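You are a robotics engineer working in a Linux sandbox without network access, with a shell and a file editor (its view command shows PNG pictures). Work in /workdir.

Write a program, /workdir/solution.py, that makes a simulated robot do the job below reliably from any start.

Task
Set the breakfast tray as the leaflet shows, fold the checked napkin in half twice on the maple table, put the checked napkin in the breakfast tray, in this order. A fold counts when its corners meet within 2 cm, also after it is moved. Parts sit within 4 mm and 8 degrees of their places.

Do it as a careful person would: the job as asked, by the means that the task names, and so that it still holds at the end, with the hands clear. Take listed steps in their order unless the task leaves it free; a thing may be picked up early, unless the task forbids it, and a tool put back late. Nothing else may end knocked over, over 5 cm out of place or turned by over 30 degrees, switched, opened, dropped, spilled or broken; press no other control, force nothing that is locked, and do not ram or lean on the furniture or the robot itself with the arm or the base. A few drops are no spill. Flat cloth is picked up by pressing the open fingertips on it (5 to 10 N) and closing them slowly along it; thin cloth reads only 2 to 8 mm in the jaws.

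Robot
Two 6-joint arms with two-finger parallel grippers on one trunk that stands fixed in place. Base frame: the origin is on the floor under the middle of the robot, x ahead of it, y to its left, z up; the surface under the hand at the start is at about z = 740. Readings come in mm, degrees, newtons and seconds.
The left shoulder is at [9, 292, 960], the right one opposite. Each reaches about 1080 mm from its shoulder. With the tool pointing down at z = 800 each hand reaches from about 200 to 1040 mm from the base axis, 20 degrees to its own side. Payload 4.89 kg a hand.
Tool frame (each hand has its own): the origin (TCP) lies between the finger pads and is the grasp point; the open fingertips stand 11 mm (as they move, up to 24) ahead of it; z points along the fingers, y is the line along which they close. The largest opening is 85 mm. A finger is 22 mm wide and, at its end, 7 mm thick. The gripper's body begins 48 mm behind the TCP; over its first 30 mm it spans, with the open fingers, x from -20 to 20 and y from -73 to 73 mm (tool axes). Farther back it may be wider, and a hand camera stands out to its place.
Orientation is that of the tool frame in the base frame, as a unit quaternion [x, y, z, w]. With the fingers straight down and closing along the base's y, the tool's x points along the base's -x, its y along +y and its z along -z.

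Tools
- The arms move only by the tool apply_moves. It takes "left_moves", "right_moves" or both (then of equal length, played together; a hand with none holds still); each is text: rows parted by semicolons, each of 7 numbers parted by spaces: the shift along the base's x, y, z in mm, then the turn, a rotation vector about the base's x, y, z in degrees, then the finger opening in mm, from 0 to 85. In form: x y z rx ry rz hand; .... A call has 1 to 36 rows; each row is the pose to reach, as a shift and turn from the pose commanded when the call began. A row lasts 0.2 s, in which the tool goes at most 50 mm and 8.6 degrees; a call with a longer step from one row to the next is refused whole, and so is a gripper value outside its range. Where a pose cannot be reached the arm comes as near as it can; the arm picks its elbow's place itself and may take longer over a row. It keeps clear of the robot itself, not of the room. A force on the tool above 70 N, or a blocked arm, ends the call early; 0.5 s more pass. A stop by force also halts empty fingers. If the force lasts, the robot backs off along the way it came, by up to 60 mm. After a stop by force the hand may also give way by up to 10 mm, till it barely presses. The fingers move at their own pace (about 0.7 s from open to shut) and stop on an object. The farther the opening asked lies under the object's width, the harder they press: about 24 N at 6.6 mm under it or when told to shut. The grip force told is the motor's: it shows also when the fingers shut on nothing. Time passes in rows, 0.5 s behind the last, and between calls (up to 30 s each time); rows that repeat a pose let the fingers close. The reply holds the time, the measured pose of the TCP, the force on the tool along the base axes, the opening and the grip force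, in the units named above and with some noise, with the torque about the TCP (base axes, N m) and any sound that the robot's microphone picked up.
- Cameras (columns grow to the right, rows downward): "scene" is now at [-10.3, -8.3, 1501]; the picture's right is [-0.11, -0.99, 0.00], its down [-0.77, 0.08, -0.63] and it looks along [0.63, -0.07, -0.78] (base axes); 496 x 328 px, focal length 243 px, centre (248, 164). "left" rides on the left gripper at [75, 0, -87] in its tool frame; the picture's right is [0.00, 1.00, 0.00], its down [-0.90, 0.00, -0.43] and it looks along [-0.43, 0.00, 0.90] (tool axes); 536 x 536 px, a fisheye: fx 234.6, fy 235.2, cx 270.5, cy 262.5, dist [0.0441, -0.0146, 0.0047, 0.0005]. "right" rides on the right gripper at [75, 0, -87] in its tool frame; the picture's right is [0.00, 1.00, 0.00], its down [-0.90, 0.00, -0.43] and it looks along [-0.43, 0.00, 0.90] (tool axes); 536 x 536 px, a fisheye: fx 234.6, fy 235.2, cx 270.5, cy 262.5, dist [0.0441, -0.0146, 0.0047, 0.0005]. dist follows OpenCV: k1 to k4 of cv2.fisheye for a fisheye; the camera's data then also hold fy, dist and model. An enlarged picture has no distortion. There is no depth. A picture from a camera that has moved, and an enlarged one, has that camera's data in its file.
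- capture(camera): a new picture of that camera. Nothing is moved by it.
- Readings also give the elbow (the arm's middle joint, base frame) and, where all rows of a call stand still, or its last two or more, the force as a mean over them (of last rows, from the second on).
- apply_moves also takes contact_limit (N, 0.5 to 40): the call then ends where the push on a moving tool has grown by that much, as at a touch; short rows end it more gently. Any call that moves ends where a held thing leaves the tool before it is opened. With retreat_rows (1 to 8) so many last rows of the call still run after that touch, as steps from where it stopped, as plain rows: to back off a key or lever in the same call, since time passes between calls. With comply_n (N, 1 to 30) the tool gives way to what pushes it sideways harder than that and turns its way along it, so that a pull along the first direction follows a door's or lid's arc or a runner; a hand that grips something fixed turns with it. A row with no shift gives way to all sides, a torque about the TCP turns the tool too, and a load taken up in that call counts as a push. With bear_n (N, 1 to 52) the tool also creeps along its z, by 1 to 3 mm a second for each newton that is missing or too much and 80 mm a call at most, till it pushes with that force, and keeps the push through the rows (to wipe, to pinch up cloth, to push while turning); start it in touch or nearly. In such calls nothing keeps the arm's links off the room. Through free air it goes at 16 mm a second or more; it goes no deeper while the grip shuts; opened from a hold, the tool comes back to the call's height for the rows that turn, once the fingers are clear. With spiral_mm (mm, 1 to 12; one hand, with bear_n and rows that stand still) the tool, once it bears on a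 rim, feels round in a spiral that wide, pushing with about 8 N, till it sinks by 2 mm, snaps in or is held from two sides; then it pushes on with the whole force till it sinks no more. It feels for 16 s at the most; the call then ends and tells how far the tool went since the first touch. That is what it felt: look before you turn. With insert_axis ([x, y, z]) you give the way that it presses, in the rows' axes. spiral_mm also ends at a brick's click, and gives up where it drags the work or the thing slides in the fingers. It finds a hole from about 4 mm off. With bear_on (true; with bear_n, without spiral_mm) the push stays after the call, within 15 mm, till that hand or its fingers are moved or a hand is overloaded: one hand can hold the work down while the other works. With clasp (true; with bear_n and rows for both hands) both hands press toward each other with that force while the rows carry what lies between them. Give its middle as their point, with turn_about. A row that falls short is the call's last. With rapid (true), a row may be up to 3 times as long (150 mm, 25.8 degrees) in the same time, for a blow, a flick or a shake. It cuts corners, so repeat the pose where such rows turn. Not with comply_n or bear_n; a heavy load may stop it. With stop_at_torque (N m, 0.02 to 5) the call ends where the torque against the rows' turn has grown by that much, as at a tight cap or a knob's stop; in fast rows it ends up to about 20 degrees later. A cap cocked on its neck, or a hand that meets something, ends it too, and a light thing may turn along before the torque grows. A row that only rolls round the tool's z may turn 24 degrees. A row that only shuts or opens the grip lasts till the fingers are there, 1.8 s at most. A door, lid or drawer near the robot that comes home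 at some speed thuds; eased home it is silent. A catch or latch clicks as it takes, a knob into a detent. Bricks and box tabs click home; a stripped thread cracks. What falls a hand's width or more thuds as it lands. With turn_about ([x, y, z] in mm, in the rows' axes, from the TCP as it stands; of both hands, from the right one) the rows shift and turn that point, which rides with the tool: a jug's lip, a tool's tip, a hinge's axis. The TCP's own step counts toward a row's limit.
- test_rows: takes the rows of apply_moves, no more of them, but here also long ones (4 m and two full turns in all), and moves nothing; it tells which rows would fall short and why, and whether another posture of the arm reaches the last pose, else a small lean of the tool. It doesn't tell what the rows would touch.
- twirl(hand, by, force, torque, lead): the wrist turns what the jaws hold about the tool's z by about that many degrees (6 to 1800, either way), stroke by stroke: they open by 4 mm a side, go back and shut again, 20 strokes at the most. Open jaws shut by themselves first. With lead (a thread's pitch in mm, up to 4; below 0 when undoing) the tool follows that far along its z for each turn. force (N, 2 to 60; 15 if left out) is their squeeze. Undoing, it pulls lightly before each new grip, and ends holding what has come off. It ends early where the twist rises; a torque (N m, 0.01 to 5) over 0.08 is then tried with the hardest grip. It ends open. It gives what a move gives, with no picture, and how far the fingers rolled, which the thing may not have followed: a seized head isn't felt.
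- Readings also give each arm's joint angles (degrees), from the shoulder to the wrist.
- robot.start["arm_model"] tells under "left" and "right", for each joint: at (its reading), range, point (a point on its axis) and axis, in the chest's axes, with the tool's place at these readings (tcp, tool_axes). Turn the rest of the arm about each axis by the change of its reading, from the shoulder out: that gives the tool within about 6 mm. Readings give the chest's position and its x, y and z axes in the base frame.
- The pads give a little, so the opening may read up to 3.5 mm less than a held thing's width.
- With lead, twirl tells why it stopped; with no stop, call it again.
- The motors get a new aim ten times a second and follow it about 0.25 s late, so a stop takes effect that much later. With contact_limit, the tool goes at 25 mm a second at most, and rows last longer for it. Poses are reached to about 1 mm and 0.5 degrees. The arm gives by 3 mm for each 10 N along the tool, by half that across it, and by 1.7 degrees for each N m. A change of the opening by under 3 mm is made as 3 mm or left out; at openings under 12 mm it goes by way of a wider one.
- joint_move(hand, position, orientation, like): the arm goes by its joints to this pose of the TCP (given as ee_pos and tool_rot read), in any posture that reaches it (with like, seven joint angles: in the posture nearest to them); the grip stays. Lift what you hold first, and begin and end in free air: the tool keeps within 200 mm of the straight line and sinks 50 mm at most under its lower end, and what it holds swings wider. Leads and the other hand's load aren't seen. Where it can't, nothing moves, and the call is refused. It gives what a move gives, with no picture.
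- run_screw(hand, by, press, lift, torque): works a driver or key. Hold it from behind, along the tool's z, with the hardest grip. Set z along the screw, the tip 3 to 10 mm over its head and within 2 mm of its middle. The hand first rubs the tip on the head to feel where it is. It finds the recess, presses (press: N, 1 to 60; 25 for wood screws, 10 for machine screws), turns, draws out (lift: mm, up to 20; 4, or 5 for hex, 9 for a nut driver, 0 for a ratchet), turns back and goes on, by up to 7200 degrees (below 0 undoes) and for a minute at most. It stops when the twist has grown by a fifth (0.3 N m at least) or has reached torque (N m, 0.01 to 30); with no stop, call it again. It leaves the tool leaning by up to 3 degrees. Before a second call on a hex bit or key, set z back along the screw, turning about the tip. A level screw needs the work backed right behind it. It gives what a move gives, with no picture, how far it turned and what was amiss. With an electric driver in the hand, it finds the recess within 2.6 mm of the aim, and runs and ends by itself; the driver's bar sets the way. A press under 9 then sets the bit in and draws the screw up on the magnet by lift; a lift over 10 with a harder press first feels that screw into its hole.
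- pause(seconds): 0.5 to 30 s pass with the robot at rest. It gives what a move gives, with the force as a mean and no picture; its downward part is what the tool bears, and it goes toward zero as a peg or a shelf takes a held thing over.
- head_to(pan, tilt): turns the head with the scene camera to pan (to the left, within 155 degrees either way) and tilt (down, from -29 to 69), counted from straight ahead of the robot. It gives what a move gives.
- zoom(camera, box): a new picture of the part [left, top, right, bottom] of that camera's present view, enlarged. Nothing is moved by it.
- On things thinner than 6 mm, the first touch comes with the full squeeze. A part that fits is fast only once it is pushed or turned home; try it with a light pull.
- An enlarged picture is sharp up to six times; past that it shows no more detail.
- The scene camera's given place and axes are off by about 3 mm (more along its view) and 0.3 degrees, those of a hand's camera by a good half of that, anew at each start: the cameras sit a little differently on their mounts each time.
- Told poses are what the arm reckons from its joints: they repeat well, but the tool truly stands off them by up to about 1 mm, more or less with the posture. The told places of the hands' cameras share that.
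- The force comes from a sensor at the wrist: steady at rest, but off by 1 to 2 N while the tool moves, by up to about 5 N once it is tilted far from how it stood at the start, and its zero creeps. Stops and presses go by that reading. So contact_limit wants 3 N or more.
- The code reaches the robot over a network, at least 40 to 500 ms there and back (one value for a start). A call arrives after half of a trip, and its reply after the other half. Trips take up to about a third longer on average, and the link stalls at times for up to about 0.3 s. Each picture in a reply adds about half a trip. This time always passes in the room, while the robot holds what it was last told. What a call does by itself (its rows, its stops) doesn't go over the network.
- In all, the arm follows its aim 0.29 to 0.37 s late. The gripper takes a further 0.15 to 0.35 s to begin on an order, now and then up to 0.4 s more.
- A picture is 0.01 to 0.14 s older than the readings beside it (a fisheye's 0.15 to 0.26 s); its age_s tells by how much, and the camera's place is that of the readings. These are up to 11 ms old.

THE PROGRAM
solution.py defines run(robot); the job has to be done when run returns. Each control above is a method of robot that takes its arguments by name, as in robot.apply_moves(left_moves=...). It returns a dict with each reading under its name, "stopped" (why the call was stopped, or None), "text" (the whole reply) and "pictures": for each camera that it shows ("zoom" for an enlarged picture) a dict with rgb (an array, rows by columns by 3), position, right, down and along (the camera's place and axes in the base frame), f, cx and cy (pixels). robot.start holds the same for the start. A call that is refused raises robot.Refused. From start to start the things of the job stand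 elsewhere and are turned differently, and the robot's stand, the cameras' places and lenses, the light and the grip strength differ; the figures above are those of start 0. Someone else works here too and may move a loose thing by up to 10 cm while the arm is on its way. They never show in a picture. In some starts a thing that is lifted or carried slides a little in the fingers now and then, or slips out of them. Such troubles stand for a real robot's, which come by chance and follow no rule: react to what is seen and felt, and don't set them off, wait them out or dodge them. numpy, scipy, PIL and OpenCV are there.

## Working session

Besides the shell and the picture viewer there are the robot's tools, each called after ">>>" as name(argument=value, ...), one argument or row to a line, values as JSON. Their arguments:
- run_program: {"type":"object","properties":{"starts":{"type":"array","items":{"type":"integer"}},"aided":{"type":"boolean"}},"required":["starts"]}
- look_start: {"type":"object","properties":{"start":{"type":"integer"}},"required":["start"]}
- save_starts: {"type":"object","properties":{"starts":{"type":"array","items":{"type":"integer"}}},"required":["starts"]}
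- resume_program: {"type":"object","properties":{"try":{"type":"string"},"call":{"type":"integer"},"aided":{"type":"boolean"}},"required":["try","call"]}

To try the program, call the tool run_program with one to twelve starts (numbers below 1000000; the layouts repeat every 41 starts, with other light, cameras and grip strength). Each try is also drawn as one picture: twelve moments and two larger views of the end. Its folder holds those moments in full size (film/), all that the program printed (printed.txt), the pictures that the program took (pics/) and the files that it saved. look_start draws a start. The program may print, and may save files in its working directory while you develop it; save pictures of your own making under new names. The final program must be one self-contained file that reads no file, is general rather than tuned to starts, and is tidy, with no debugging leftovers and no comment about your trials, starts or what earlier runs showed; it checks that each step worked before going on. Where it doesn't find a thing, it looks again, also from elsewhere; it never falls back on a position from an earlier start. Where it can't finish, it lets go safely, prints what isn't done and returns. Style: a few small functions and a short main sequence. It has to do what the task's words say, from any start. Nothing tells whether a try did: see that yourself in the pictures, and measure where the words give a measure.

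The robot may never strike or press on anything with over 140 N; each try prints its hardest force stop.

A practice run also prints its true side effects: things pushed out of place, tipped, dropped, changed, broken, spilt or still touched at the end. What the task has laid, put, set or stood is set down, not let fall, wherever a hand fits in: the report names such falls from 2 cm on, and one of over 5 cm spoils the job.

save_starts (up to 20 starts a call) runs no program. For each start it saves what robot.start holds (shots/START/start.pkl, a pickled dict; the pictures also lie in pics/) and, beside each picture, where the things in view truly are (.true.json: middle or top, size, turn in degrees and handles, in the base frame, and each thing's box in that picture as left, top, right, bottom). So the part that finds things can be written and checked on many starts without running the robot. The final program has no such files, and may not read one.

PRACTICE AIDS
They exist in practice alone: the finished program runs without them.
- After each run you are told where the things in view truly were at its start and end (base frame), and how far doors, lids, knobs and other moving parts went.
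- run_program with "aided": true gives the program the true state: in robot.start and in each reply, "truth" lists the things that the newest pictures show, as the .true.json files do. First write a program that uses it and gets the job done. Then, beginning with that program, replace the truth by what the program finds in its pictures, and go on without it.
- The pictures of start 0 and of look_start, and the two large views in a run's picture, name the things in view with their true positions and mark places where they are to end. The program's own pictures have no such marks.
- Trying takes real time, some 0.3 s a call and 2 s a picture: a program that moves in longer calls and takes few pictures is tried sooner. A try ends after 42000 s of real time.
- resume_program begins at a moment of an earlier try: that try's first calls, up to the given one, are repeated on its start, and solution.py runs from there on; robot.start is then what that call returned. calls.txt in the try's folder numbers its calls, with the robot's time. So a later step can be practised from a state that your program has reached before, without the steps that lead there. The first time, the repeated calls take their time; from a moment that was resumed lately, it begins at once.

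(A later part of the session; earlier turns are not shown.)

```bash
cd /workdir; cat dev/e6.py; echo -----; cat dev/t_egg.py; echo -----; cat dev/t_scene.py; echo ----; cat dev/util.py dev/fake.py dev/dbg.py dev/views.py dev/brief.py
```

```text
from dataclasses import replace
PARTS = {}
def truth_list(rig): return rig.robot.latest
def keep_parts(rig, tag):
    """match truth to known parts; report those that moved"""
    for t in rig.robot.latest:
        if 'centre' not in t: continue
        c = np.array(t['centre']); same = [k for k in PARTS if k[0] == t['name']]
        n = 2 if t['name'] in ('egg cup', 'boiled egg') else 1
        k = min(same, key=lambda k: dist(PARTS[k]['centre'], c)) if same else None
        if k is None or (len(same) < n and dist(PARTS[k]['centre'], c) > 40): k = (t['name'], len(same))
        elif dist(PARTS[k]['centre'], c) > 4 and t['name'] != HELD[0]: print(f'\n   MOVED {k} {PARTS[k]["centre"]} -> {t["centre"]} tilt {t.get("tilt")} at {tag} t={rig.reply["time_s"]}', end='')
        PARTS[k] = t
HELD = [None]
def snap(rig, camera, xy, half, z, tag, **kw):
    p = rig.zoom(camera, xy, half, z); note(rig, tag, truth=rig.robot.latest, offset=rig.offset['right'].copy(), **kw); keep_parts(rig, tag); return p
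def near_truth(rig, name, xy):
    c = [t for t in rig.robot.latest if t['name'] == name and 'centre' in t]
    return min(c, key=lambda t: dist(t['centre'][:2], xy[:2])) if c else None
def look(rig, point, yaw, tilt, tag, grip=KEEP, move=True, **kw):
    if move: rig.travel(right=aim(point, LOOK, yaw, tilt, grip))
    rig.robot.pause(seconds=0.5)
    return snap(rig, 'right', point, 60, point[2], tag, point=np.array(point), **kw)
def true_tray():
    t = PARTS[('breakfast tray', 0)]; return Tray(np.array(t['centre'][:2]), t['yaw'])
def rows_for(rig, h, ways):
    return '; '.join(' '.join(f'{v:.1f}' for v in (*(p[:3] - rig.position(h)), *(attitude(p) * rig.rotation(h).inv()).as_rotvec(degrees=True), 40)) for p in ways)
def transfer(rig, kind, name, start, k, stock):
    tray = true_tray(); snap(rig, 'scene', stock, 125, 790, 'stock')
    foot = np.array([*start[:2], FLOOR]); base = ARM_BASE['right']
    for attempt in range(3):
        yaw = bearing(foot[:2] - base); tilt = float(np.clip((max(dist(foot[:2], base), dist(tray.hole(k), base) + 10) - 875) / 4.6, 0, 33))
        p = look(rig, foot + (0, 0, kind.waist), yaw, tilt, 'part', kind.width + 24, kind=kind.name)
        t = near_truth(rig, name, foot)
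        if t and dist(t['centre'][:2], foot[:2]) < 20: break
        if t: foot[:2] = t['centre'][:2]
    xy, s = see_part([p], kind, foot, 25); err = xy - t['centre'][:2]
    print(f'\n{kind.name[:6]:6} t={rig.reply["time_s"]:.0f} tilt {tilt:.0f} see {err.round(1)} {s:.2f}', end='')
    foot[:2] = xy if np.linalg.norm(err) < 4 else t['centre'][:2]
    waist = foot + (0, 0, kind.waist)
    rig.move(step=45, right=aim(waist, kind.ahead + 42, yaw, tilt))
    st = rig.move(contact_limit=6, right=aim(waist, kind.ahead, yaw, tilt))
    if st: print(' APPROACH', st, end='')
    rig.move(right=pose(grip=kind.width - 7)); print(' w', rig.width('right'), rig.reply['right_grip_force'], end='')
    HELD[0] = name; snap(rig, 'right', waist, 60, waist[2], 'gripped', kind=kind.name)
    out = bearing(tray.hole(k) - base); row = out + wrap(tray.yaw - out, 180); yaw2 = float(np.clip(out, row - 45, row + 45))
    rim = BLOCK if kind is not EGG else FLOOR + CUP.height
    point = np.array([*tray.hole(k), rim])
    hover = aim(point, LOOK, yaw2, tilt); via = hover.copy(); via[:2] -= 120 * heading(out)
    st = rig.move(step=45, right=[aim(waist + (0, 0, 25), kind.ahead, yaw, tilt), aim(waist, 120, yaw, tilt), via, hover])
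    if st: print(' CARRY', st, end='')
    p = look(rig, point, yaw2, tilt, 'hole', move=False, k=k, kind=kind.name)
    tcp = rig.position('right'); snap(rig, 'right', tcp, 45, tcp[2] - 10, 'held', kind=kind.name)
    t = near_truth(rig, name, tcp); expect = tcp + rig.rotation('right').apply([0, 0, kind.ahead]) + (0, 0, kind.height / 2 - kind.waist)
    print(' held', t and (np.array(t['centre']) - expect).round(), t and t['tilt'], rig.width('right'), end='')
    if rig.width('right') < kind.width - 6: print(' LOST', end=''); rig.zoom('scene', (700, -150), 450); note(rig, 'lost', truth=rig.robot.latest); print([(t['name'], t['centre'], t.get('tilt')) for t in rig.robot.latest if t['name'] == name]); return
    if kind is EGG:
        xy, s = see_part([p], CUP, np.array([*point[:2], FLOOR]), 14); t = near_truth(rig, 'egg cup', point); ref = np.array(t['centre'][:2])
    else:
        xy, s = see_hole([p], k, point[:2]); ref = true_tray().hole(k)
    print(f' | hole {(xy - ref).round(1)} {s:.2f}', end='')
    if dist(xy, ref) > 4.5: xy = ref
    seat = np.array([*xy, FLOOR + kind.waist + (EGG_SEAT if kind is EGG else 0)])
    at = lambda dz: aim(seat + (0, 0, dz), kind.ahead, yaw2, tilt)
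    st = rig.move(step=45, right=[at(60), at(28)])
    if st: print(' DOWN', st, end='')
    st = rig.move(contact_limit=4, right=at(-8)); high = rig.position('right')[2] - at(0)[2]
    print(f' high {high:.1f} {bool(st)}', np.round(rig.reply['right_ft_force']), end='')
    if high > 5 and kind is not EGG:
        rig.move(right=[pose(), pose()], bear_n=8, spiral_mm=5, insert_axis=[0, 0, -1]); print(' SPIRAL', rig.reply['stopped'], (rig.position('right') - at(0)[:3]).round(1), end='')
    snap(rig, 'right', seat, 60, seat[2], 'seated', kind=kind.name); t = near_truth(rig, name, seat); print(' seated', t['centre'][2], t['tilt'], end='')
    rig.move(right=pose(grip=kind.width + 10)); rig.move(step=40, right=aim(seat, LOOK, yaw2, tilt))
    look(rig, seat, yaw2, tilt, 'result', move=False, kind=kind.name, k=k); HELD[0] = None
    t = near_truth(rig, name, seat); print(' | result', (np.array(t['centre']) - [*xy, 0]).round(1), t['tilt'], end='')
    rig.travel(right=via)
def run(robot):
    global EGG
    rig = Rig(Spy(robot)); seed = int(abs(rig.position('left')[0] * 10)); keep_parts(rig, 'start')
    EGG = replace(EGG, ahead=(19, 17, 14)[seed % 3]); print('egg ahead', EGG.ahead, end='')
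    rig.travel(**{h: pose(PARK[h], HIGH, 0, 0, 0, 85) for h in HANDS})
    robot.head_to(pan=-10, tilt=50); rig.capture('scene'); note(rig, 'scene', truth=rig.robot.latest); keep_parts(rig, 'parked')
    for x in (530, 930):
        for y in (-580, -180, 220): snap(rig, 'scene', (x, y), 215, TABLE, 'survey')
    tray, base = true_tray(), ARM_BASE['right']
    k = min(range(4), key=lambda k: dist(tray.hole(k), base)); salt = np.array([*PARTS[('small salt shaker', 0)]['centre'][:2], FLOOR])
    for what, point in (('hole', np.array([*tray.hole(k), BLOCK])), ('salt', salt + (0, 0, 44))):
        if dist(point[:2], base) > 880: continue
        out = bearing(point[:2] - base); seen, turns = [], []; rig.offset['right'][:] = 0
        for turn in (-60, 60):
            p = look(rig, point, out + turn, 0, 'calib', k=k, what=what); turns.append(rig.rotation('right').as_matrix()[:2, :2])
            seen.append(see_hole([p], k, point[:2])[0] if what == 'hole' else see_part([p], SALT, salt, 20)[0])
        b = np.linalg.solve(turns[0] - turns[1], seen[1] - seen[0]); print(' offset', what, b.round(1), end='')
    if np.linalg.norm(b) < 7: rig.offset['right'][:2] = b
    rig.travel(right=pose(np.minimum(tray.at(0, ROW), (780, 0)), 980, 0, 0, 0)); rig.robot.pause(seconds=0.5); snap(rig, 'right', tray.at(0, ROW), 140, BLOCK, 'row')
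    order = lambda name: sorted((t['centre'] for k, t in PARTS.items() if k[0] == name), key=lambda c: dist(c[:2], base))
    stock = np.mean(order('egg cup'), 0)[:2]
    first = 1 if abs(wrap(tray.yaw - bearing(tray.hole(0) - base), 360)) < 90 else 0
    for kind, name, ks in ((CUP, 'egg cup', (first, 1 - first)), (EGG, 'boiled egg', (first, 1 - first)), (SALT, 'small salt shaker', (2,)), (PEPPER, 'small pepper shaker', (3,))):
        for start, k in zip(order(name), ks):
            try: transfer(rig, kind, name, start, k, stock)
            except Exception as e:
                import traceback; print(' ERROR', traceback.format_exc()[-300:]); rig.move(right=pose(grip=70)); rig.move(right=pose(z=930))
    rig.travel(right=pose(np.minimum(tray.centre, (780, 0)), 1000, 0, 0, 0, 85)); rig.robot.pause(seconds=0.5); snap(rig, 'right', tray.centre, 200, BLOCK, 'done')
    rig.travel(right=pose(PARK['right'], HIGH, 0, 0, 0)); snap(rig, 'scene', tray.centre, 230, BLOCK, 'done_scene')
    lane = the_lane(); print('\nt', rig.reply['time_s'], 'real', round(time.time() - T0))
    for turn in (90, -90):
        steps = [abreast(lane + (118, -118 * np.sign(turn)), s, z, turn) for s, z in ((400, 950), (117, 900), (117, 765))]
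        r = robot.test_rows(**{h + '_moves': rows_for(rig, h, [s[h] for s in steps]) for h in HANDS}); print(turn, r['text'][:330] if seed % 4 == 0 or 'short' in r['text'] else r['text'][:60], [k for k in r if k not in rig.reply] if seed % 4 == 0 else '')
    v = seed % 6; hands = HANDS if seed % 2 else ('right',)
    spot = abreast(lane + (60, 0), 200, 900); rig.travel(**{h: [spot[h], pose(z=TOUCH + 20, grip=GAPE)] for h in hands})
    for v in range(6):
        rig.move(**{h: pose(z=TOUCH + 6, grip=GAPE) for h in hands}); rig.move(contact_limit=4, **{h: pose(z=TOUCH - 12) for h in hands}); t0 = rig.reply['time_s']; ways = {}
        for h in hands:
            p = rig.pose(h); G = [GAPE] * 2 + list(np.linspace(GAPE, 0, 9)); ways[h] = []
            for i, g in enumerate(G if v < 5 else [0]):
                d = np.zeros(7); w = i % 2 == 0
                if v == 0: d[3] = 0.6 * w
                if v == 1: d[0] = 0.6 * w
                if v == 2: d[2] = -0.2 * (i + 1)
                if v == 3: d[2] = 1.1 * w
                if v == 4: d[3] = 1.5 * w
                q = p + d; q[6] = g; ways[h].append(q)
        rig.move(bear_n=7, **ways); print(len(hands), 'v', v, round(rig.reply['time_s'] - t0, 1), rig.width('right'), rig.reply['right_ft_force'][2], end=' | ')
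        rig.move(**{h: pose(z=TOUCH + 15) for h in hands})
    rig.travel(**{h: pose(z=900) for h in hands})
-----
import sys; sys.path.insert(0,'dev')
from util import *
from scipy.optimize import least_squares
exec(open('src/a_base.py').read()); exec(open('src/b_tray.py').read())
SH=np.array([20.5,25,31.])
def egg_outline(eye, centre, axis, sh=None):
    a,c0,c1=SH if sh is None else sh
    view = unit(centre - eye); side = unit(np.cross(view, (0, 0, 1))); turn = np.linspace(0, 2 * np.pi, 72, endpoint=False)[:, None]
    normal = np.cos(turn) * side + np.sin(turn) * np.cross(side, view) - view * 23 / dist(centre, eye)
    rise = normal @ axis; length = np.where(rise > 0, c1, c0)
    point = a ** 2 * normal + ((length ** 2 - a ** 2) * rise)[:, None] * axis
    return centre + point / np.sqrt((point * normal).sum(1))[:, None], normal
def edges(p):
    level = np.log(blur(p['rgb'], 1.0) + 8); grey = level.mean(2, keepdims=True)
    return 0.35 * grey + 2 * (level - grey)
def fit(pictures, centre, rim, verbose=False):
    F=[edges(p) for p in pictures]; q=np.r_[centre,0,0.]
    axis=lambda q: unit([*np.tan(np.radians(q[3:5])),1])
    for reach in (7,5,3,2):
        steps=np.arange(-reach-.5,reach+.6,0.25); found=[]
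        for p,f in zip(pictures,F):
            pts,n=egg_outline(p['position'],q[:3],axis(q)); uv=project(p,pts[:,None]+steps[:,None]*n[:,None])-.5
            prof=cv2.remap(f,*np.moveaxis(uv,-1,0).astype(np.float32),cv2.INTER_LINEAR)
            g=np.linalg.norm(prof[:,4:]-prof[:,:-4],axis=2); k=g.argmax(1); ok=(pts[:,2]>rim+2)&(g.max(1)>0.05)
            found.append((ok,(pts+steps[k+2][:,None]*n),n))
        def res(q):
            r=[((egg_outline(p['position'],q[:3],axis(q))[0]-e)*n).sum(1)[ok] for p,(ok,e,n) in zip(pictures,found)]
            return np.r_[np.concatenate(r),(q[:3]-centre)*[.05,.05,.1],q[3:]*.01]
        s=least_squares(res,q,loss='cauchy',f_scale=0.5); q=s.x
    return q,s.fun[:-5],found
if __name__=='__main__':
  ims=[]; R=[]
  for d in runs('009'):
    L=logged(d)
    for i,l in enumerate(L):
        if l['tag']=='part' and l['kind']=='egg':
            t=min([t for t in l['truth'] if t['name']=='boiled egg'],key=lambda t:dist(t['centre'][:2],l['point'][:2]))
            P=[calibrated(l),calibrated(L[i-1])]; q,r,fd=fit(P[:1],np.array(t['centre'])-[0,0,3],762); q2,r2,_=fit(P[1:],np.array(t['centre'])-[0,0,3],762)
            print(l['start'],'ring',round(l['pose']['right'][4]),q[3:].round(1),np.median(abs(r)).round(2),'scene',q2[3:].round(1),np.median(abs(r2)).round(2),end=' | ')
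            ok,e,n=fd[0]; rr=np.full(72,np.nan); rr[ok]=r; R.append(rr)
        if l['tag']=='result' and l['kind']=='egg':
            t=min([t for t in l['truth'] if t['name']=='boiled egg'],key=lambda t:dist(t['centre'][:2],l['point'][:2]))
            P=[calibrated(l)]; q,r,fd=fit(P,np.r_[l['point'][:2],794],789)
            print('cup',(q[:3]-t['centre']).round(1),q[3:].round(1),np.hypot(*q[3:]).round(1),'true',t['tilt'],np.median(abs(r)).round(2))
            if len(ims)<12:
                im=P[0]['rgb'].copy(); pts,n=egg_outline(P[0]['position'],q[:3],unit([*np.tan(np.radians(q[3:5])),1]))
                for u in project(P[0],fd[0][1][fd[0][0]]): cv2.circle(im,tuple(int(v) for v in u),2,(0,255,0),-1)
                for u in project(P[0],pts): cv2.circle(im,tuple(int(v) for v in u),1,(255,0,0),-1)
                ims.append(label(im[130:450,110:430].copy(),f"{l['start']} {t['tilt']}"))
  print(np.nanmedian(R,0)[::2].round(1)); save(ims,6)
-----
import sys,time; sys.path.insert(0,'dev')
from util import *
exec(open('src/a_base.py').read()); exec(open('src/b_tray.py').read())
_peaks=peaks; S=[]
def peaks(top,score,centre,radius,least):
    f=_peaks(top,score,centre,radius,least*0.3); S[:]=[(x,float(top.at(score,x))) for x in f]; return [x for x,s in S if s>least]
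NAME={'egg cup':CUP,'boiled egg':EGG,'small salt shaker':SALT,'small pepper shaker':PEPPER}
for d in runs('009'):
    L=logged(d); P=[load(l['file']) for l in L if l['tag']=='survey']; T=L[0]['truth']; get=lambda n,key='centre':[t for t in T if t['name']==n and key in t]
    t0=time.process_time(); top=Top(P,(740,-150),700,755,3.0); tr=see_tray(top); sd=see_side_tray(top); fr=see_front(Top(P,(740,-150),700,740,3.0)); b=get('breakfast tray')[0]; g=get('grey side tray')
    print(L[0]['start'],'tray',tr and (tr.centre-b['centre'][:2],float(wrap(tr.yaw-b['yaw'],360))),'side',sd and g and sd.centre-g[0]['centre'][:2],'front',fr-get('maple table','top')[0]['top'][:2]+(390,0),round(time.process_time()-t0,1),end=' ')
    l=[l for l in L if l['tag']=='stock'][0]; p=load(l['file']); c=np.r_[np.mean([t['centre'][:2] for t in get('egg cup')],0),FLOOR]
    for n,k in NAME.items():
        f=see_parts(p,k,c,200,1.0 if k in (CUP,EGG) else 0.7); same=[t['centre'][:2] for t in (get(n) if k in (CUP,EGG) else get('small salt shaker')+get('small pepper shaker'))]
        good=[s for x,s in S if min(dist(x,q) for q in same)<10]; bad=[s for x,s in S if min(dist(x,q) for q in same)>=10]
        print(f'|{n[6:10]} {len(f)} e{max([min(dist(x[:2],t["centre"][:2]) for t in get(n)) for x in f]+[0]):.0f} {min(good+[9]):.2f}/{max(bad+[0]):.2f}',end='')
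    print()
----
import json,glob,cv2,numpy as np,pickle,re,sys,os
sys.path.insert(0,os.path.dirname(__file__))
from mont import mont
def load(f):
    p={k:(np.array(v) if isinstance(v,list) else v) for k,v in json.load(open(f[:-4]+'.json')).items()}
    p['rgb']=cv2.imread(f)[:,:,::-1].copy(); return p
def runs(no): return sorted(glob.glob(f'runs/{no}_*'),key=lambda d:int(re.findall(r'\d+',d)[-1]))
def pics(d): return [f for f in sorted(glob.glob(d+'/pics/*.png')) if '/000_' not in f]
def label(im,t): cv2.putText(im,str(t),(3,14),0,0.5,(255,255,0),1); return im
def save(ims,cols,name='a'): cv2.imwrite(f'view/{name}.png',mont(ims,cols)[:,:,::-1])
def logged(d):
    """log entries of a run with the picture that was taken last before each"""
    LL=pickle.load(open(d+'/log.pkl','rb')); P=pics(d); shift=len(P)-max(x['npics'] for x in LL)
    for l in LL: l['file']=P[l['npics']+shift-1] if l['npics'] else None; l['start']=int(d.split('start')[1])
    return LL
def calibrated(l):
    from scipy.spatial.transform import Rotation
    p=load(l['file'])
    if p['position'][2]<1400 and 'offset' in l:
        q=l['pose']['right']; p['position']=p['position']+Rotation.from_euler('ZXY',[q[3],q[5],180-q[4]],degrees=True).apply(l['offset'])
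    return p
"""kinematic stand-in to catch typos: python dev/fake.py START"""
import sys,pickle,json,os,numpy as np,importlib.util,tempfile
from scipy.spatial.transform import Rotation as Rot
sys.path.insert(0,'/workdir/dev'); from kin import Arm
class Fake:
    class Refused(Exception): pass
    def __init__(s,n):
        s.start=pickle.load(open(f'/workdir/shots/{n}/start.pkl','rb')); s.r=dict(s.start); s.r["stopped"]=None; s.r["right_ft_force"]=[0,0,0]
        s.start['truth']=json.load(open(f'/workdir/shots/{n}/pics/000_scene.true.json'))['things']
        s.arm={h:Arm(s.start['arm_model'][h],np.array([0,0,960.])) for h in ('left','right')}; s.q={h:s.arm[h].q0.copy() for h in s.arm}
        s.mount={h:(np.array(s.r[h+'_ee_pos']),Rot.from_quat(s.r[h+'_tool_rot'])) for h in s.arm}; s.scene=None
    def apply_moves(s,**k):
        r=dict(s.r)
        for h in s.arm:
            if h+'_moves' not in k: continue
            T=np.array([[float(v) for v in row.split()] for row in k[h+'_moves'].split(';')]); assert len(T)<=36
            p0,R0=np.array(r[h+'_ee_pos']),Rot.from_quat(r[h+'_tool_rot']); p,R=p0,R0; m=3 if k.get('rapid') else 1
            for t in T:
                p1,R1=p0+t[:3],Rot.from_rotvec(t[3:6],degrees=True)*R0
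                assert np.linalg.norm(p1-p)<=50*m and np.degrees((R1*R.inv()).magnitude())<=8.6*m and 0<=t[6]<=85,(t,k); p,R=p1,R1
                q,ok=s.arm[h].ik(p,R.as_matrix(),s.q[h])
                if ok: s.q[h]=q
                if not ok or (q<s.arm[h].lim[:,0]).any() or (q>s.arm[h].lim[:,1]).any(): print('UNREACHABLE',h,p.round(),ok,np.degrees(q).round())
            if 'contact_limit' in k and p[0]>340: p[2]=max(p[2],765)
            r[h+'_ee_pos'],r[h+'_tool_rot'],r[h+'_gripper_width']=list(p),list(R.as_quat()),t[6]+4
        r['time_s']=round(r['time_s']+len(T)*.2+.7,1); s.r=r; return r
    def pause(s,seconds): return s.r
    def head_to(s,**k): return s.r
    def test_rows(s,**k): return dict(text='')
    def pic(s,camera):
        p=dict(s.start['pictures'][camera])
        if s.scene and camera!='scene': p=s.scene(s,camera)
        elif camera!='scene': p=dict(s.start['pictures']['scene'])
        return p
    def capture(s,camera): return dict(s.r,pictures={camera:s.start['pictures'][camera]})
    def zoom(s,camera,box):
        assert box[0]<box[2] and box[1]<box[3],box
        return dict(s.r,pictures={'zoom':s.pic(camera)})
def square(centre,yaw,size=(293,293),edge=332):
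    """a drawn top view of a flat napkin"""
    n=1600; a=(np.arange(n)-n/2); X=700-a[:,None]+0*a; Y=-100-a[None,:]+0*a[:,None]; c,s_=np.cos(np.radians(yaw)),np.sin(np.radians(yaw))
    u=(X-centre[0])*c+(Y-centre[1])*s_+size[0]/2; v=-(X-centre[0])*s_+(Y-centre[1])*c+size[1]/2
    k=((np.cos((u-4.4)*2*np.pi/33.5)>0)*1+(np.cos((v-4.4)*2*np.pi/33.5)>0))/2
    col=np.array([185,170,150.])*(1-k[...,None])+np.array([175,125,45.])*k[...,None]
    im=np.where(((u>0)&(u<size[0])&(v>0)&(v<size[1]))[...,None],col,np.array([180,142,100.]))+np.random.randn(n,n,3)*2
    return dict(rgb=im.clip(0,255).astype(np.uint8),position=np.array([700,-100,100742.]),right=np.array([0,-1.,0]),down=np.array([-1.,0,0]),along=np.array([0,0,-1.]),f=1e5,cx=n/2,cy=n/2)
if __name__=='__main__':
    spec=importlib.util.spec_from_file_location('sol','/workdir/solution.py'); m=importlib.util.module_from_spec(spec); spec.loader.exec_module(m)
    os.chdir(tempfile.mkdtemp()); f=Fake(int(sys.argv[1])); tb=[t for t in f.start['truth'] if t['name']=='maple table'][0]['top']
    N=[t for t in f.start['truth'] if 'napkin' in t['name']][0]; e=tb[0]-390; y=max(tb[1]+45,-60); flat=square((e+190,y),0); strip=square((e+120,y),0,(146,293)); strip2=square((e+190,y),0,(293,146)); quad=square((e+120,y),3,(146,146)); heap=square(N['centre'],30,(120,120))
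    def scene(s,c):
        t=open('log.txt').read() if os.path.exists('log.txt') else ''; n=t.count('FOLD'); xy=np.array(s.r['right_ee_pos'][:2])
        if 'trail' in t: m.TRUTH['checked napkin']=dict(m.TRUTH['checked napkin'],centre=[e+130,y,741])
        if n>=2: return quad if t.count('check')<2 else square((e-10+73-34,-230),0,(146,146)) if xy[0]<600 else square(xy-(50,0),20,(146,146))
        if n==1: return strip2 if 'check' in t else strip
        return heap if xy[0]>680 else flat
    f.scene=scene
    N['own_corners']=[[e+45,y-70,741]]*4
    m.see_edge=lambda top,g: g; m.Spy.keep=lambda s,r,k=m.Spy.keep: m.TRUTH or k(s,r); m.run(f)
    print(open('log.txt').read()[:3000])


def draw(c, N=None, pts=(), name='', top=None):
    top = top or c.top
    im = top.rgb.astype(np.uint8).copy()
    px = lambda q: tuple(int(round(v)) for v in ((np.asarray(q[:2]) - top.origin) / top.scale)[::-1])
    if c is not None:
        cv2.drawContours(im, cv2.findContours(c.mask.astype(np.uint8), 0, 1)[0], -1, (0, 0, 255), 1)
        for h in c.hems:
            cv2.line(im, px(h.start), px(h.end), (0, 200, 0), 2)
            for q in (h.first_corner, h.last_corner):
                if q is not None: cv2.circle(im, px(q.tip), 7, (255, 0, 255), 2)
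    for q in (N['own_corners'] if N else []): cv2.circle(im, px(q), 3, (255, 0, 0), -1)
    for q in pts: cv2.drawMarker(im, px(q), (0, 0, 0), 0, 14, 2)
    im = im[::-1, ::-1].copy(); cv2.putText(im, name, (3, 18), 0, 0.6, (0, 0, 255), 2); return im
import sys; sys.path.insert(0,'dev')
from util import *
# usage: views.py RUNNO size cols tags(comma) [starts...]  : the top views of those stages, a row a start ('+' before the tags: no row breaks)
no,S,cols,tags=sys.argv[1],int(sys.argv[2]),int(sys.argv[3]),sys.argv[4]; only=sys.argv[5:]; ims=[]
for d in runs(no):
    s=d.split('start')[1]
    if only and s not in only or not os.path.exists(d+'/log.pkl'): continue
    row=[label(cv2.resize(cv2.imread(f"{d}/v{l['view']:02d}.png")[:,:,::-1],(S,S),interpolation=cv2.INTER_AREA),f"     {s} {l['tag']}") for l in pickle.load(open(d+'/log.pkl','rb')) if l['tag'] in tags.strip('+').split(',') and 'view' in l]
    ims+=row+[np.zeros((S,S,3),np.uint8)]*(-len(row)%cols if tags[0]!='+' else 0)
save(ims,cols)
import sys,re; sys.path.insert(0,'dev')
from util import runs
for d in runs(sys.argv[1]):
    s=d.split('start')[1]
    if sys.argv[2:] and s not in sys.argv[2:]: continue
    t=open(d+'/log.txt').read(); print('==',s, 'real', re.findall(r'real (\d+)',t)[-1:])
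    for l in t.strip().split('\n'):
        l=re.sub(r' call \d+| real \d+| top \d+| true \[\[.*?\]\]|np.float64','',l); l=re.sub(r'\[short:.*? \]','[short]',l); l=re.sub(r'\[STOP call (\d+): stopped in row \d+ (\(\w)[^)]*\)?: (.{12})[^\]]*\]',r'[STOP \1 \3]',l)
        if l.startswith('look'): l=re.sub(r'open (\S+) \[[^\]]*\]',r'\1',l)[5:]
        elif l.startswith('half'): l='  half'+re.sub(r'^half.*?\]','',l)
        else: l=re.sub(r' open \S+','',l); l=re.sub(r' \[\[.*?\]\]','',l)
        print(l.replace(', ',',').replace('.0,',',').replace('.0]',']')[:190])
```

```bash
cd /workdir; cat runs/020_start21/log.txt; echo; for d in runs/017_*; do echo "== $d"; grep -E "hold|trail" $d/log.txt | sed -e 's/real [0-9]* //' -e 's/\[short.*\]//' | cut -c1-210; done | head -150
```

```text
check v0 call 8 t 90 real 16 open 0.47 top 19 [2, 290, 6, 287, 291, 286] box [293, 140] stray 5 [[-2,-145,1],[0,-144,1],[2,146,1],[0,142,5]]
check v1 call 18 t 105 real 143 open 0.47 top 20 [3, 291, 6, 286, 290, 287] box [295, 141] stray 6 [[-4,-144,1],[-1,-145,1],[4,146,1],[2,142,5]]
check v2 call 28 t 116 real 223 open 0.48 top 19 [4, 292, 8, 285, 290, 287] box [297, 140] stray 9 [[-37,-138,-18],[-34,-141,-17],[37,142,1],[33,137,5]] tip [290. 119.] edge -1 [[6,3,-18],[9,0,-17],[80,283,1],[76,278,5]] [short: left : row 4 (row 4: the arm would meet the robot's body; short by 7.0 mm and 0.0 degrees ]
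 scooped t 128 w [2.0, 85.3] [9, 289, 8, 281, 287, 283] [[-40,-135,24],[-32,-139,22],[38,140,1],[34,135,5]] at [332. 262.] pinch [2.4]
 hanging t 144 w [2.0, 2.4] [13, 291, 40, 289, 288, 293] [[11,-12,341],[10,-25,343],[-30,14,57],[9,24,54]] at [ 390. -108.]
half v4 call 46 t 149 real 621 open 0.35 top 148 [13, 239, 11, 245, 237, 247] w [2.0, 2.4] seen [[17.0, 99.0], [8.0, -47.0]] true [[211,71,146],[210,58,148],[18,94,11],[15,97,1]]
 over t 153 w [2.0, 2.4] [12, 45, 8, 50, 45, 51] [[18,2,37],[16,-10,38],[-16,2,8],[-16,5,1]] at [350. -99.]
check v5 call 59 t 165 real 824 open 0.27 top 24 [16, 13, 5, 7, 4, 16] box [150, 149] stray 5 [[4,3,7],[-7,-9,5],[1,1,5],[1,4,1]]
check v6 call 69 t 176 real 913 open 0.24 top 19 [22, 10, 16, 25, 14, 19] box [149, 139] stray 11 [[-4,4,-6],[-4,-8,-24],[-2,0,-19],[10,4,-27]] tip [ 287. -120.] edge 1 [[12,1,-6],[11,-12,-24],[13,-3,-19],[26,0,-27]] [short: right : row 4 (row 4: the arm would meet the robot's body; short by 7.0 mm and 0.0 degree ]
 scooped t 186 w [85.3, 2.7] [33, 14, 11, 22, 22, 25] [[2,16,28],[-11,-13,20],[0,-4,20],[10,0,16]] at [ 302. -126.]
check v7 call 87 t 205 real 1266 open 0.26 top 25 [30, 12, 16, 6, 19, 25] box [150, 151] stray 6 [[7,11,10],[-8,-14,16],[-6,-2,16],[7,5,9]] STOWED True off [-11.  25.]
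== runs/017_start0
look v0 call 8 t 6 open 0.2 top 66 [113, 19, 142, 134, 118, 123] pinch [6.0] trail right
look v1 call 23 t 31 open 0.4 top 41 [117, 72, 165, 168, 88, 236] pinch [6.8, 3.2] hold 153>153/153 c1 turn 116/-64 w [2.8, 2.0]
look v2 call 40 t 58 open 0.44 top 30 [104, 123, 228, 164, 157, 253] pinch [3.6, 2.0] hold 210>218/249 c1 turn 2/2 w [2.0, 2.0]
look v3 call 58 t 85 open 0.58 top 31 [287, 113, 257, 113, 315, 272] pinch [2.0, 2.0] hold 259>263/263 c2 turn -3/-3 w [2.0, 2.0]
check v6 call 77 t 114 open 0.52 top 15 [290, 9, 290, 5, 288, 292] box [297, 146] stray 5 [[-2, 144, 2], [4, -146, 2], [-5, -144, 1], [3, 146, 1]] 
look v7 call 95 t 142 open 0.34 top 17 [137, 3, 159, 20, 140, 156] SHAKE pinch [4.4] trail right
look v8 call 110 t 166 open 0.35 top 28 [153, 12, 190, 70, 145, 195] pinch [4.8, 4.4] hold 109>109/109 c1 turn 66/66 w [2.0, 2.0]
look v9 call 127 t 193 open 0.4 top 39 [134, 77, 179, 191, 128, 250] pinch [2.0, 8.4] hold 176>263/263 c2 turn -15/-15 w [2.0, 8.4]
check v12 call 147 t 227 open 0.5 top 15 [16, 292, 13, 286, 284, 294] box [295, 143] stray 6 [[-13, 140, 1], [0, 149, 1], [12, -143, 1], [2, -145, 9]] pinch [6.0, 1.6] pinch [5.6] hold 113>113/113 c2 turn -87/-
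look v13 call 170 t 271 open 0.52 top 27 [131, 245, 251, 157, 370, 52] SHAKE pinch [3.6] trail right
look v14 call 185 t 296 open 0.43 top 28 [147, 238, 193, 212, 379, 68] pinch [2.0, 2.0] hold 126>126/126 c1 turn -53/-53 w [2.0, 2.0]
look v15 call 202 t 322 open 0.49 top 44 [115, 184, 153, 138, 232, 181] pinch [2.0, 3.6] hold 166>263/263 c2 turn -3/-3 w [2.0, 2.0]
look v18 call 222 t 353 open 0.64 top 30 [128, 294, 118, 287, 319, 311] pinch [2.0, 2.0] hold 260>263/263 c2 turn 1/1 w [2.0, 2.0]
look v22 call 247 t 385 open 0.47 top 25 [19, 296, 10, 285, 294, 287] SHAKE pinch [3.2] trail right
== runs/017_start1
look v0 call 8 t 6 open 0.22 top 62 [119, 14, 169, 160, 114, 175] pinch [2.3] trail right
look v1 call 23 t 32 open 0.47 top 42 [69, 130, 192, 140, 136, 205] pinch [2.3, 2.1] hold 149>153/249 c1 turn -29/-29 w [2.1, 2.1]
look v2 call 41 t 61 open 0.42 top 44 [126, 107, 241, 164, 179, 258] pinch [1.6, 1.6] hold 143>157/263 c2 turn 78/78 w [1.2, 1.6]
look v3 call 59 t 91 open 0.42 top 29 [142, 73, 121, 112, 141, 174] pinch [2.1, 1.6] hold 159>159/263 c2 turn 1/1 w [2.1, 1.6]
look v4 call 77 t 119 open 0.49 top 29 [110, 202, 149, 162, 249, 192] 
look v5 call 96 t 146 open 0.45 top 35 [120, 166, 35, 259, 233, 200] 
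look v6 call 116 t 174 open 0.32 top 38 [123, 125, 41, 148, 162, 145] pinch [6.9, 1.6] hold 122>125/249 c1 turn -60/-60 w [3.9, 1.6]
look v7 call 134 t 204 open 0.41 top 35 [43, 193, 110, 126, 214, 124] SHAKE pinch [4.8] trail right
look v8 call 149 t 230 open 0.29 top 44 [99, 50, 162, 184, 53, 180] pinch [6.0, 5.5] hold 167>240/249 c0 turn -1/-1 w [1.6, 2.3]
look v9 call 167 t 260 open 0.37 top 57 [184, 210, 93, 138, 46, 280] pinch [2.1, 4.8] hold 222>249/249 c0 turn 5/5 w [2.1, 2.8]
look v10 call 185 t 289 open 0.31 top 41 [200, 167, 144, 121, 34, 304] pinch [2.8] trail right
look v11 call 200 t 318 open 0.29 top 36 [88, 132, 145, 241, 100, 273] pinch [2.1, 2.1] hold 94>94/94 c0 turn -0/-0 w [1.6, 2.1] [STOP call 209: stopped in row 2 (left hand): the arm was blocked (hand on the ot
look v12 call 218 t 345 open 0.53 top 34 [66, 234, 182, 115, 254, 146] pinch [2.1, 2.1] hold 223>249/249 c1 turn 19/19 w [2.1, 2.1]
look v13 call 236 t 374 open 0.56 top 30 [81, 255, 104, 283, 316, 245] pinch [2.1, 3.9] hold 256>263/263 c2 turn 4/4 w [2.1, 2.1]
== runs/017_start12
look v0 call 8 t 7 open 0.22 top 64 [127, 27, 171, 145, 145, 148] pinch [1.6] trail right
look v1 call 23 t 35 open 0.42 top 33 [156, 202, 243, 214, 350, 109] pinch [4.3, 1.9] hold 193>212/263 c2 turn 18/18 w [1.9, 1.9]
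look v2 call 41 t 63 open 0.62 top 29 [291, 161, 257, 112, 333, 271] pinch [1.9, 1.9] hold 256>263/263 c2 turn 0/0 w [1.9, 1.9]
look v5 call 60 t 90 open 0.64 top 26 [280, 114, 282, 111, 307, 299] pinch [1.9, 1.9] hold 255>263/263 c2 turn 2/2 w [1.9, 1.9]
check v8 call 79 t 121 open 0.52 top 14 [288, 9, 292, 11, 290, 290] box [296, 145] stray 4 [[-6, 144, 1], [-4, -144, 1], [4, -146, 3], [6, 146, 2]] pinch [1.9, 5.1] hold 115>115/115 c2 turn -90/-90 w [1.9, 4.9]
look v13 call 114 t 174 open 0.26 top 21 [34, 4, 33, 6, 37, 30] SHAKE pinch [4.3] trail right
look v14 call 129 t 199 open 0.29 top 27 [74, 49, 76, 12, 86, 70] pinch [0.3, 8.4] pinch [0.0] pinch [4.9] [STOP call 147: stopped in row 4 (left hand): the held thing left the tool; the comman] hold 92>92/92 c
look v15 call 159 t 255 open 0.25 top 36 [31, 25, 18, 32, 50, 12] pinch [10.0, 4.9] hold 114>114/114 c1 turn 60/60 w [9.7, 2.4]
look v16 call 176 t 283 open 0.25 top 57 [94, 13, 139, 38, 101, 131] pinch [5.7] trail right
look v17 call 191 t 309 open 0.42 top 32 [174, 64, 233, 33, 202, 201] pinch [1.9, 4.9] hold 240>249/249 c1 turn 174/-6 w [1.9, 4.3]
look v18 call 208 t 335 open 0.28 top 38 [86, 140, 265, 61, 206, 146] pinch [4.3] trail right
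look v19 call 223 t 361 open 0.43 top 28 [200, 184, 277, 149, 384, 110] pinch [6.5, 1.9] hold 93>93/93 c1 turn 131/-49 w [1.6, 1.9]
look v20 call 240 t 388 open 0.49 top 37 [119, 186, 182, 128, 261, 157] SHAKE pinch [5.7] trail right
== runs/017_start19
look v1 call 33 t 44 open 0.26 top 50 [122, 29, 173, 167, 150, 156] SHAKE pinch [0.5] pinch [4.3] trail right
look v2 call 54 t 82 open 0.37 top 22 [104, 291, 258, 138, 395, 35] pinch [6.0, 1.9] [STOP call 60: stopped in row 4 (left hand): the held thing left the tool; the comman] hold 118>118/118 c1 turn -124/56 w [0.
look v3 call 72 t 114 open 0.41 top 28 [15, 201, 81, 177, 214, 162] pinch [4.1, 4.3] hold 175>249/249 c1 turn -149/31 w [1.9, 1.7]
look v4 call 90 t 143 open 0.36 top 28 [242, 179, 214, 159, 358, 89] pinch [4.1] trail right
look v5 call 105 t 169 open 0.35 top 26 [180, 194, 109, 263, 370, 85] pinch [3.6, 6.5] hold 211>222/249 c0 turn 3/3 w [3.1, 2.9]
look v6 call 123 t 196 open 0.35 top 28 [216, 146, 80, 272, 349, 67] pinch [7.7] trail right
look v7 call 138 t 224 open 0.41 top 23 [222, 165, 130, 257, 387, 39] pinch [2.9] trail right
look v8 call 153 t 249 open 0.37 top 30 [184, 201, 211, 170, 378, 17] SHAKE pinch [7.7] trail right
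look v9 call 168 t 275 open 0.37 top 31 [172, 154, 231, 93, 323, 79] pinch [3.1, 7.7] hold 157>157/157 c0 turn 11/11 w [2.9, 2.9]
look v10 call 185 t 300 open 0.32 top 31 [126, 202, 241, 97, 279, 43] pinch [4.1] trail right
look v11 call 200 t 325 open 0.37 top 26 [191, 182, 214, 172, 373, 45] pinch [6.5, 3.1] [STOP call 206: stopped in row 4 (left hand): the held thing left the tool; the comman] hold 144>144/144 c0 turn 15/15 w [
look v12 call 218 t 358 open 0.36 top 27 [193, 166, 168, 197, 357, 20] pinch [2.9] trail right
look v13 call 233 t 384 open 0.35 top 37 [171, 202, 199, 159, 357, 49] pinch [3.1] trail right
== runs/017_start2
look v0 call 8 t 6 open 0.21 top 75 [147, 4, 183, 126, 147, 181] pinch [6.4] trail right
look v1 call 23 t 33 open 0.23 top 43 [130, 100, 202, 129, 90, 259] pinch [6.4, 6.0] hold 161>195/249 c1 turn 17/17 w [2.8, 2.0]
look v2 call 41 t 63 open 0.22 top 46 [129, 161, 139, 99, 64, 213] pinch [2.4] trail right
look v3 call 56 t 90 open 0.4 top 33 [182, 129, 224, 161, 65, 337] pinch [2.0, 2.4] hold 174>210/249 c1 turn -9/-9 w [2.0, 2.4]
look v4 call 74 t 120 open 0.41 top 34 [237, 98, 209, 71, 139, 307] pinch [6.8, 2.0] [STOP call 80: stopped in row 4 (left hand): the held thing left the tool; the comman] hold 144>249/249 c1 turn -8/-8 w [0.0,
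look v5 call 92 t 153 open 0.34 top 34 [156, 186, 179, 56, 231, 147] pinch [6.4, 5.2] hold 131>249/249 c1 turn 110/-70 w [2.8, 2.0]
look v6 call 110 t 187 open 0.27 top 45 [155, 129, 159, 138, 38, 288] pinch [6.8] trail right
look v7 call 125 t 213 open 0.32 top 48 [226, 139, 198, 111, 125, 325] SHAKE pinch [2.0] trail right
look v8 call 140 t 239 open 0.48 top 46 [196, 171, 264, 200, 218, 354] pinch [2.0, 2.0] hold 159>249/249 c1 turn -145/35 w [2.0, 2.0]
look v9 call 158 t 271 open 0.55 top 28 [140, 283, 134, 265, 332, 276] pinch [2.0, 2.0] hold 253>263/263 c2 turn -6/-6 w [2.0, 2.0]
check v12 call 178 t 303 open 0.49 top 18 [8, 287, 7, 288, 294, 281] box [296, 145] stray 5 [[4, -147, 2], [0, -140, 2], [0, 147, 1], [-3, 141, 1]] pinch [2.4, 2.0] pinch [3.2] hold 115>115/115 c2 turn -90/-90 
look v15 call 203 t 344 open 0.34 top 31 [28, 100, 4, 118, 116, 102] SHAKE pinch [0.0] pinch [7.2] [STOP call 214: stopped in row 4 (right hand): the held thing left the tool; the comma] trail right
look v16 call 225 t 383 open 0.33 top 28 [28, 83, 14, 112, 98, 97] 
== runs/017_start21
look v0 call 8 t 6 open 0.2 top 67 [113, 18, 174, 137, 124, 155] pinch [2.0] trail right
look v1 call 23 t 32 open 0.51 top 34 [91, 196, 141, 213, 178, 278] pinch [4.1, 2.0] hold 188>188/188 c1 turn 46/46 w [2.4, 2.0]
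look v2 call 40 t 59 open 0.63 top 28 [104, 199, 148, 290, 243, 297] pinch [2.4, 2.0] hold 260>263/263 c2 turn -3/-3 w [2.4, 2.0]
check v5 call 59 t 88 open 0.47 top 19 [2, 290, 6, 287, 291, 286] box [292, 140] stray 5 [[-2, -145, 1], [0, -144, 1], [2, 146, 1], [0, 142, 5]] 
look v6 call 77 t 116 open 0.33 top 19 [3, 146, 13, 133, 146, 134] SHAKE pinch [1.7] trail right
look v7 call 92 t 140 open 0.34 top 33 [126, 77, 53, 86, 128, 91] pinch [8.8, 2.0] hold 206>249/249 c0 turn -141/39 w [2.0, 2.0]
look v8 call 110 t 169 open 0.31 top 42 [224, 72, 118, 159, 263, 115] pinch [2.4] trail right
look v9 call 125 t 195 open 0.35 top 24 [220, 116, 115, 227, 294, 8] pinch [7.5, 4.8] hold 204>220/249 c0 turn -172/8 w [2.0, 4.4]
look v10 call 143 t 223 open 0.3 top 28 [246, 117, 119, 273, 284, 27] pinch [4.1] trail right
look v11 call 158 t 251 open 0.34 top 23 [228, 98, 104, 242, 326, 57] pinch [4.1, 3.1] hold 202>202/202 c0 turn 8/8 w [4.1, 3.1]
look v12 call 175 t 277 open 0.28 top 29 [190, 94, 71, 247, 282, 70] pinch [4.4] trail right
look v13 call 190 t 302 open 0.31 top 27 [195, 112, 103, 200, 302, 41] SHAKE pinch [2.7] trail right
look v14 call 205 t 329 open 0.45 top 27 [127, 231, 205, 124, 302, 155] pinch [3.7, 2.0] hold 149>149/149 c0 turn -153/27 w [3.7, 2.0]
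look v15 call 222 t 356 open 0.39 top 34 [146, 122, 249, 125, 223, 231] pinch [2.4, 2.0] hold 124>198/249 c1 turn 5/5 w [2.4, 2.0]
look v16 call 240 t 386 open 0.52 top 33 [222, 108, 269, 85, 234, 286] pinch [2.4, 2.0] hold 246>263/263 c2 turn 7/7 w [2.4, 2.0]
== runs/017_start24
look v0 call 8 t 7 open 0.21 top 64 [111, 21, 167, 158, 107, 169] pinch [2.5] trail right
look v1 call 23 t 35 open 0.44 top 38 [104, 240, 248, 270, 137, 316] pinch [2.5, 5.3] [STOP call 29: stopped in row 4 (right hand): the held thing left the tool; the comma] hold 174>249/249 c1 turn -16/-16 w [2
look v2 call 41 t 72 open 0.38 top 35 [105, 207, 208, 212, 106, 232] pinch [5.9, 4.7] hold 215>249/249 c0 turn 16/16 w [2.5, 1.9]
look v3 call 59 t 103 open 0.39 top 35 [258, 149, 124, 230, 219, 271] pinch [2.8, 3.1] hold 170>183/249 c1 turn 133/-47 w [1.9, 2.8]
look v4 call 77 t 136 open 0.38 top 42 [121, 162, 72, 252, 209, 228] pinch [2.5, 4.0] hold 150>147/249 c1 turn 15/15 w [1.9, 1.9]
look v5 call 95 t 168 open 0.22 top 49 [69, 175, 40, 148, 109, 215] pinch [10.8, 3.7] hold 156>154/249 c0 turn 3/3 w [10.5, 3.1]
look v6 call 113 t 199 open 0.25 top 43 [93, 168, 35, 110, 76, 203] pinch [2.5, 7.1] hold 160>172/249 c1 turn -5/-5 w [2.5, 5.9]
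look v7 call 131 t 230 open 0.28 top 41 [81, 166, 56, 138, 89, 206] SHAKE pinch [4.3] trail right
look v8 call 146 t 259 open 0.31 top 39 [91, 143, 72, 217, 148, 191] pinch [1.9] trail right
look v9 call 161 t 287 open 0.66 top 35 [266, 228, 145, 289, 219, 372] pinch [3.1, 1.9] hold 197>197/197 c0 turn 125/-55 w [1.9, 1.9]
look v10 call 178 t 316 open 0.59 top 24 [124, 281, 133, 280, 302, 316] pinch [1.9, 1.9] hold 258>263/263 c2 turn -1/-1 w [1.9, 1.9]
check v13 call 197 t 350 open 0.5 top 22 [7, 292, 7, 294, 295, 291] box [291, 144] stray 5 [[2, 148, 4], [-4, 145, 6], [4, -147, 3], [-3, -146, 1]] pinch [3.1, 4.7] hold 114>114/114 c2 turn -89/-89 w [2.8, 4.3]
look v17 call 222 t 390 open 0.28 top 19 [8, 35, 16, 31, 39, 31] SHAKE pinch [6.8] trail right
== runs/017_start28
look v0 call 8 t 8 open 0.22 top 53 [116, 35, 140, 136, 129, 106] pinch [6.5] trail right
look v1 call 23 t 39 open 0.3 top 50 [127, 52, 155, 216, 142, 204] pinch [1.6, 1.9] hold 146>240/249 c0 turn -7/-7 w [1.6, 1.9]
look v2 call 41 t 78 open 0.35 top 34 [83, 201, 98, 229, 130, 298] pinch [1.6, 2.8] hold 234>249/249 c0 turn 7/7 w [1.6, 2.8]
look v3 call 59 t 113 open 0.36 top 37 [56, 235, 95, 271, 180, 327] pinch [7.8] trail right
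look v4 call 74 t 145 open 0.46 top 28 [33, 164, 92, 246, 156, 251] pinch [1.9, 1.9] hold 246>249/249 c0 turn -180/0 w [1.9, 1.9]
look v5 call 91 t 178 open 0.34 top 39 [48, 235, 145, 272, 222, 306] pinch [1.9, 1.6] hold 174>249/249 c0 turn 19/19 w [1.6, 1.6]
look v6 call 109 t 215 open 0.38 top 32 [156, 192, 123, 241, 331, 86] pinch [1.9, 2.5] hold 174>216/249 c1 turn -2/-2 w [1.9, 2.5]
look v7 call 127 t 250 open 0.27 top 42 [116, 241, 196, 110, 305, 79] SHAKE pinch [3.7] trail right
look v8 call 142 t 283 open 0.34 top 43 [158, 242, 152, 205, 337, 91] pinch [1.6] trail right
look v9 call 157 t 315 open 0.4 top 25 [174, 247, 203, 168, 370, 87] pinch [1.9, 1.9] hold 127>127/127 c0 turn -17/-17 w [1.9, 1.9]
look v10 call 174 t 348 open 0.61 top 35 [136, 243, 153, 285, 327, 270] pinch [1.9, 1.6] hold 252>263/263 c2 turn 1/1 w [1.9, 1.6]
look v14 call 200 t 393 open 0.47 top 16 [7, 283, 12, 292, 289, 286] SHAKE pinch [1.9] trail right
== runs/017_start3
look v0 call 8 t 7 open 0.25 top 62 [96, 25, 215, 217, 110, 193] pinch [3.0] trail right
look v1 call 23 t 36 open 0.44 top 34 [100, 152, 222, 281, 172, 333] pinch [5.2, 1.9] hold 177>177/177 c1 turn 44/44 w [1.9, 1.9]
look v2 call 40 t 68 open 0.61 top 31 [99, 189, 167, 288, 243, 291] pinch [1.9, 1.9] hold 257>263/263 c2 turn -4/-4 w [1.9, 1.9]
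check v5 call 59 t 104 open 0.48 top 18 [2, 283, 5, 287, 284, 286] box [297, 142] stray 6 [[-2, -143, 2], [0, -142, 1], [0, 141, 1], [2, 144, 5]] 
look v6 call 77 t 137 open 0.35 top 27 [31, 144, 5, 133, 129, 148] SHAKE pinch [4.1] trail right
look v7 call 92 t 166 open 0.34 top 27 [27, 115, 5, 128, 124, 118] pinch [1.5, 4.4] [STOP call 98: stopped in row 4 (left hand): the held thing left the tool; the comman] hold 108>249/249 c1 turn -66/-66 w [0.0
look v8 call 110 t 206 open 0.45 top 28 [28, 185, 38, 217, 179, 222] pinch [3.3, 4.8] hold 227>235/249 c1 turn -21/-21 w [1.9, 4.8]
look v9 call 128 t 239 open 0.42 top 29 [72, 246, 23, 283, 294, 239] pinch [4.1, 8.9] hold 246>249/249 c1 turn -8/-8 w [1.9, 3.3]
look v10 call 145 t 270 open 0.35 top 33 [108, 285, 42, 293, 325, 263] pinch [4.8, 8.9] hold 254>249/249 c0 turn -5/-5 w [4.8, 8.5]
look v11 call 162 t 301 open 0.3 top 32 [59, 264, 44, 281, 319, 228] pinch [4.1, 11.5] hold 99>99/99 c0 turn 9/9 w [3.7, 11.5]
look v12 call 179 t 332 open 0.28 top 41 [76, 227, 51, 188, 236, 188] pinch [4.8, 2.2] hold 213>230/249 c1 turn -6/-6 w [2.2, 2.2]
look v13 call 197 t 364 open 0.31 top 39 [31, 261, 29, 265, 286, 241] SHAKE pinch [4.8] trail right
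look v14 call 212 t 394 open 0.52 top 48 [78, 254, 180, 266, 176, 333] pinch [4.4, 1.9] hold 221>232/263 c2 turn -31/-31 w [1.9, 1.9]
== runs/017_start33
look v0 call 8 t 7 open 0.24 top 53 [131, 18, 189, 187, 116, 184] pinch [6.0] [STOP call 13: stopped in row 5 (right hand): the held thing left the tool; the comma] trail right
look v1 call 24 t 35 open 0.24 top 53 [132, 21, 132, 169, 111, 134] SHAKE pinch [7.5] trail right
look v2 call 39 t 63 open 0.4 top 33 [220, 121, 119, 191, 291, 136] pinch [2.5, 2.0] hold 154>249/249 c1 turn 78/78 w [2.0, 2.0]
look v3 call 57 t 99 open 0.33 top 39 [142, 211, 66, 133, 73, 260] pinch [2.0, 2.0] hold 201>263/263 c2 turn 12/12 w [2.0, 2.0]
look v6 call 77 t 132 open 0.5 top 33 [50, 281, 82, 281, 318, 253] pinch [2.0, 2.0] hold 258>263/263 c2 turn 8/8 w [2.0, 2.0]
look v10 call 102 t 168 open 0.47 top 28 [28, 293, 8, 289, 294, 289] SHAKE pinch [10.8] trail right
look v11 call 117 t 199 open 0.38 top 33 [83, 230, 74, 212, 151, 295] pinch [2.0, 2.0] hold 217>263/263 c2 turn -169/11 w [2.0, 2.0]
look v12 call 135 t 230 open 0.36 top 35 [48, 196, 146, 231, 167, 275] pinch [6.0, 4.5] hold 183>263/263 c2 turn -22/-22 w [2.5, 2.0]
look v15 call 155 t 263 open 0.38 top 34 [84, 264, 139, 280, 344, 198] pinch [4.0, 6.5] hold 233>239/249 c0 turn -1/-1 w [3.5, 3.2]
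look v16 call 173 t 294 open 0.33 top 45 [95, 246, 97, 235, 319, 153] [STOP call 177: stopped in row 2 (right hand): the held thing left the tool; the comma] pinch [42.0] trail right
look v17 call 188 t 320 open 0.35 top 45 [95, 251, 102, 235, 326, 152] pinch [4.8] trail right
look v18 call 203 t 348 open 0.4 top 35 [90, 143, 73, 200, 225, 140] pinch [4.8, 2.0] hold 212>225/249 c1 turn 15/15 w [2.0, 1.5]
look v19 call 221 t 380 open 0.33 top 35 [10, 171, 102, 253, 168, 254] SHAKE pinch [2.5] trail right
== runs/017_start7
look v0 call 8 t 6 open 0.25 top 51 [105, 21, 191, 193, 121, 175] pinch [2.3] trail right
look v1 call 23 t 33 open 0.46 top 32 [73, 249, 247, 271, 184, 336] pinch [6.8, 2.1] [STOP call 29: stopped in row 4 (left hand): the held thing left the tool; the comman] hold 202>263/263 c2 turn -29/-29 w [0.
look v2 call 41 t 66 open 0.51 top 34 [195, 218, 220, 211, 396, 28] pinch [1.6, 2.1] hold 239>249/249 c1 turn 139/-41 w [1.6, 2.1]
look v3 call 58 t 92 open 0.46 top 30 [140, 263, 74, 241, 308, 223] pinch [6.0, 2.1] hold 237>263/263 c2 turn -16/-16 w [3.1, 2.1]
look v6 call 78 t 119 open 0.37 top 41 [120, 278, 92, 241, 196, 288] pinch [6.5, 1.6] hold 160>169/249 c1 turn -12/-12 w [2.9, 1.3]
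look v7 call 96 t 149 open 0.34 top 37 [216, 232, 74, 163, 91, 260] pinch [0.0, 6.0] pinch [0.0] pinch [8.3] [STOP call 114: stopped in row 4 (left hand): the held thing left the tool; the comman] hold 160>160/
```

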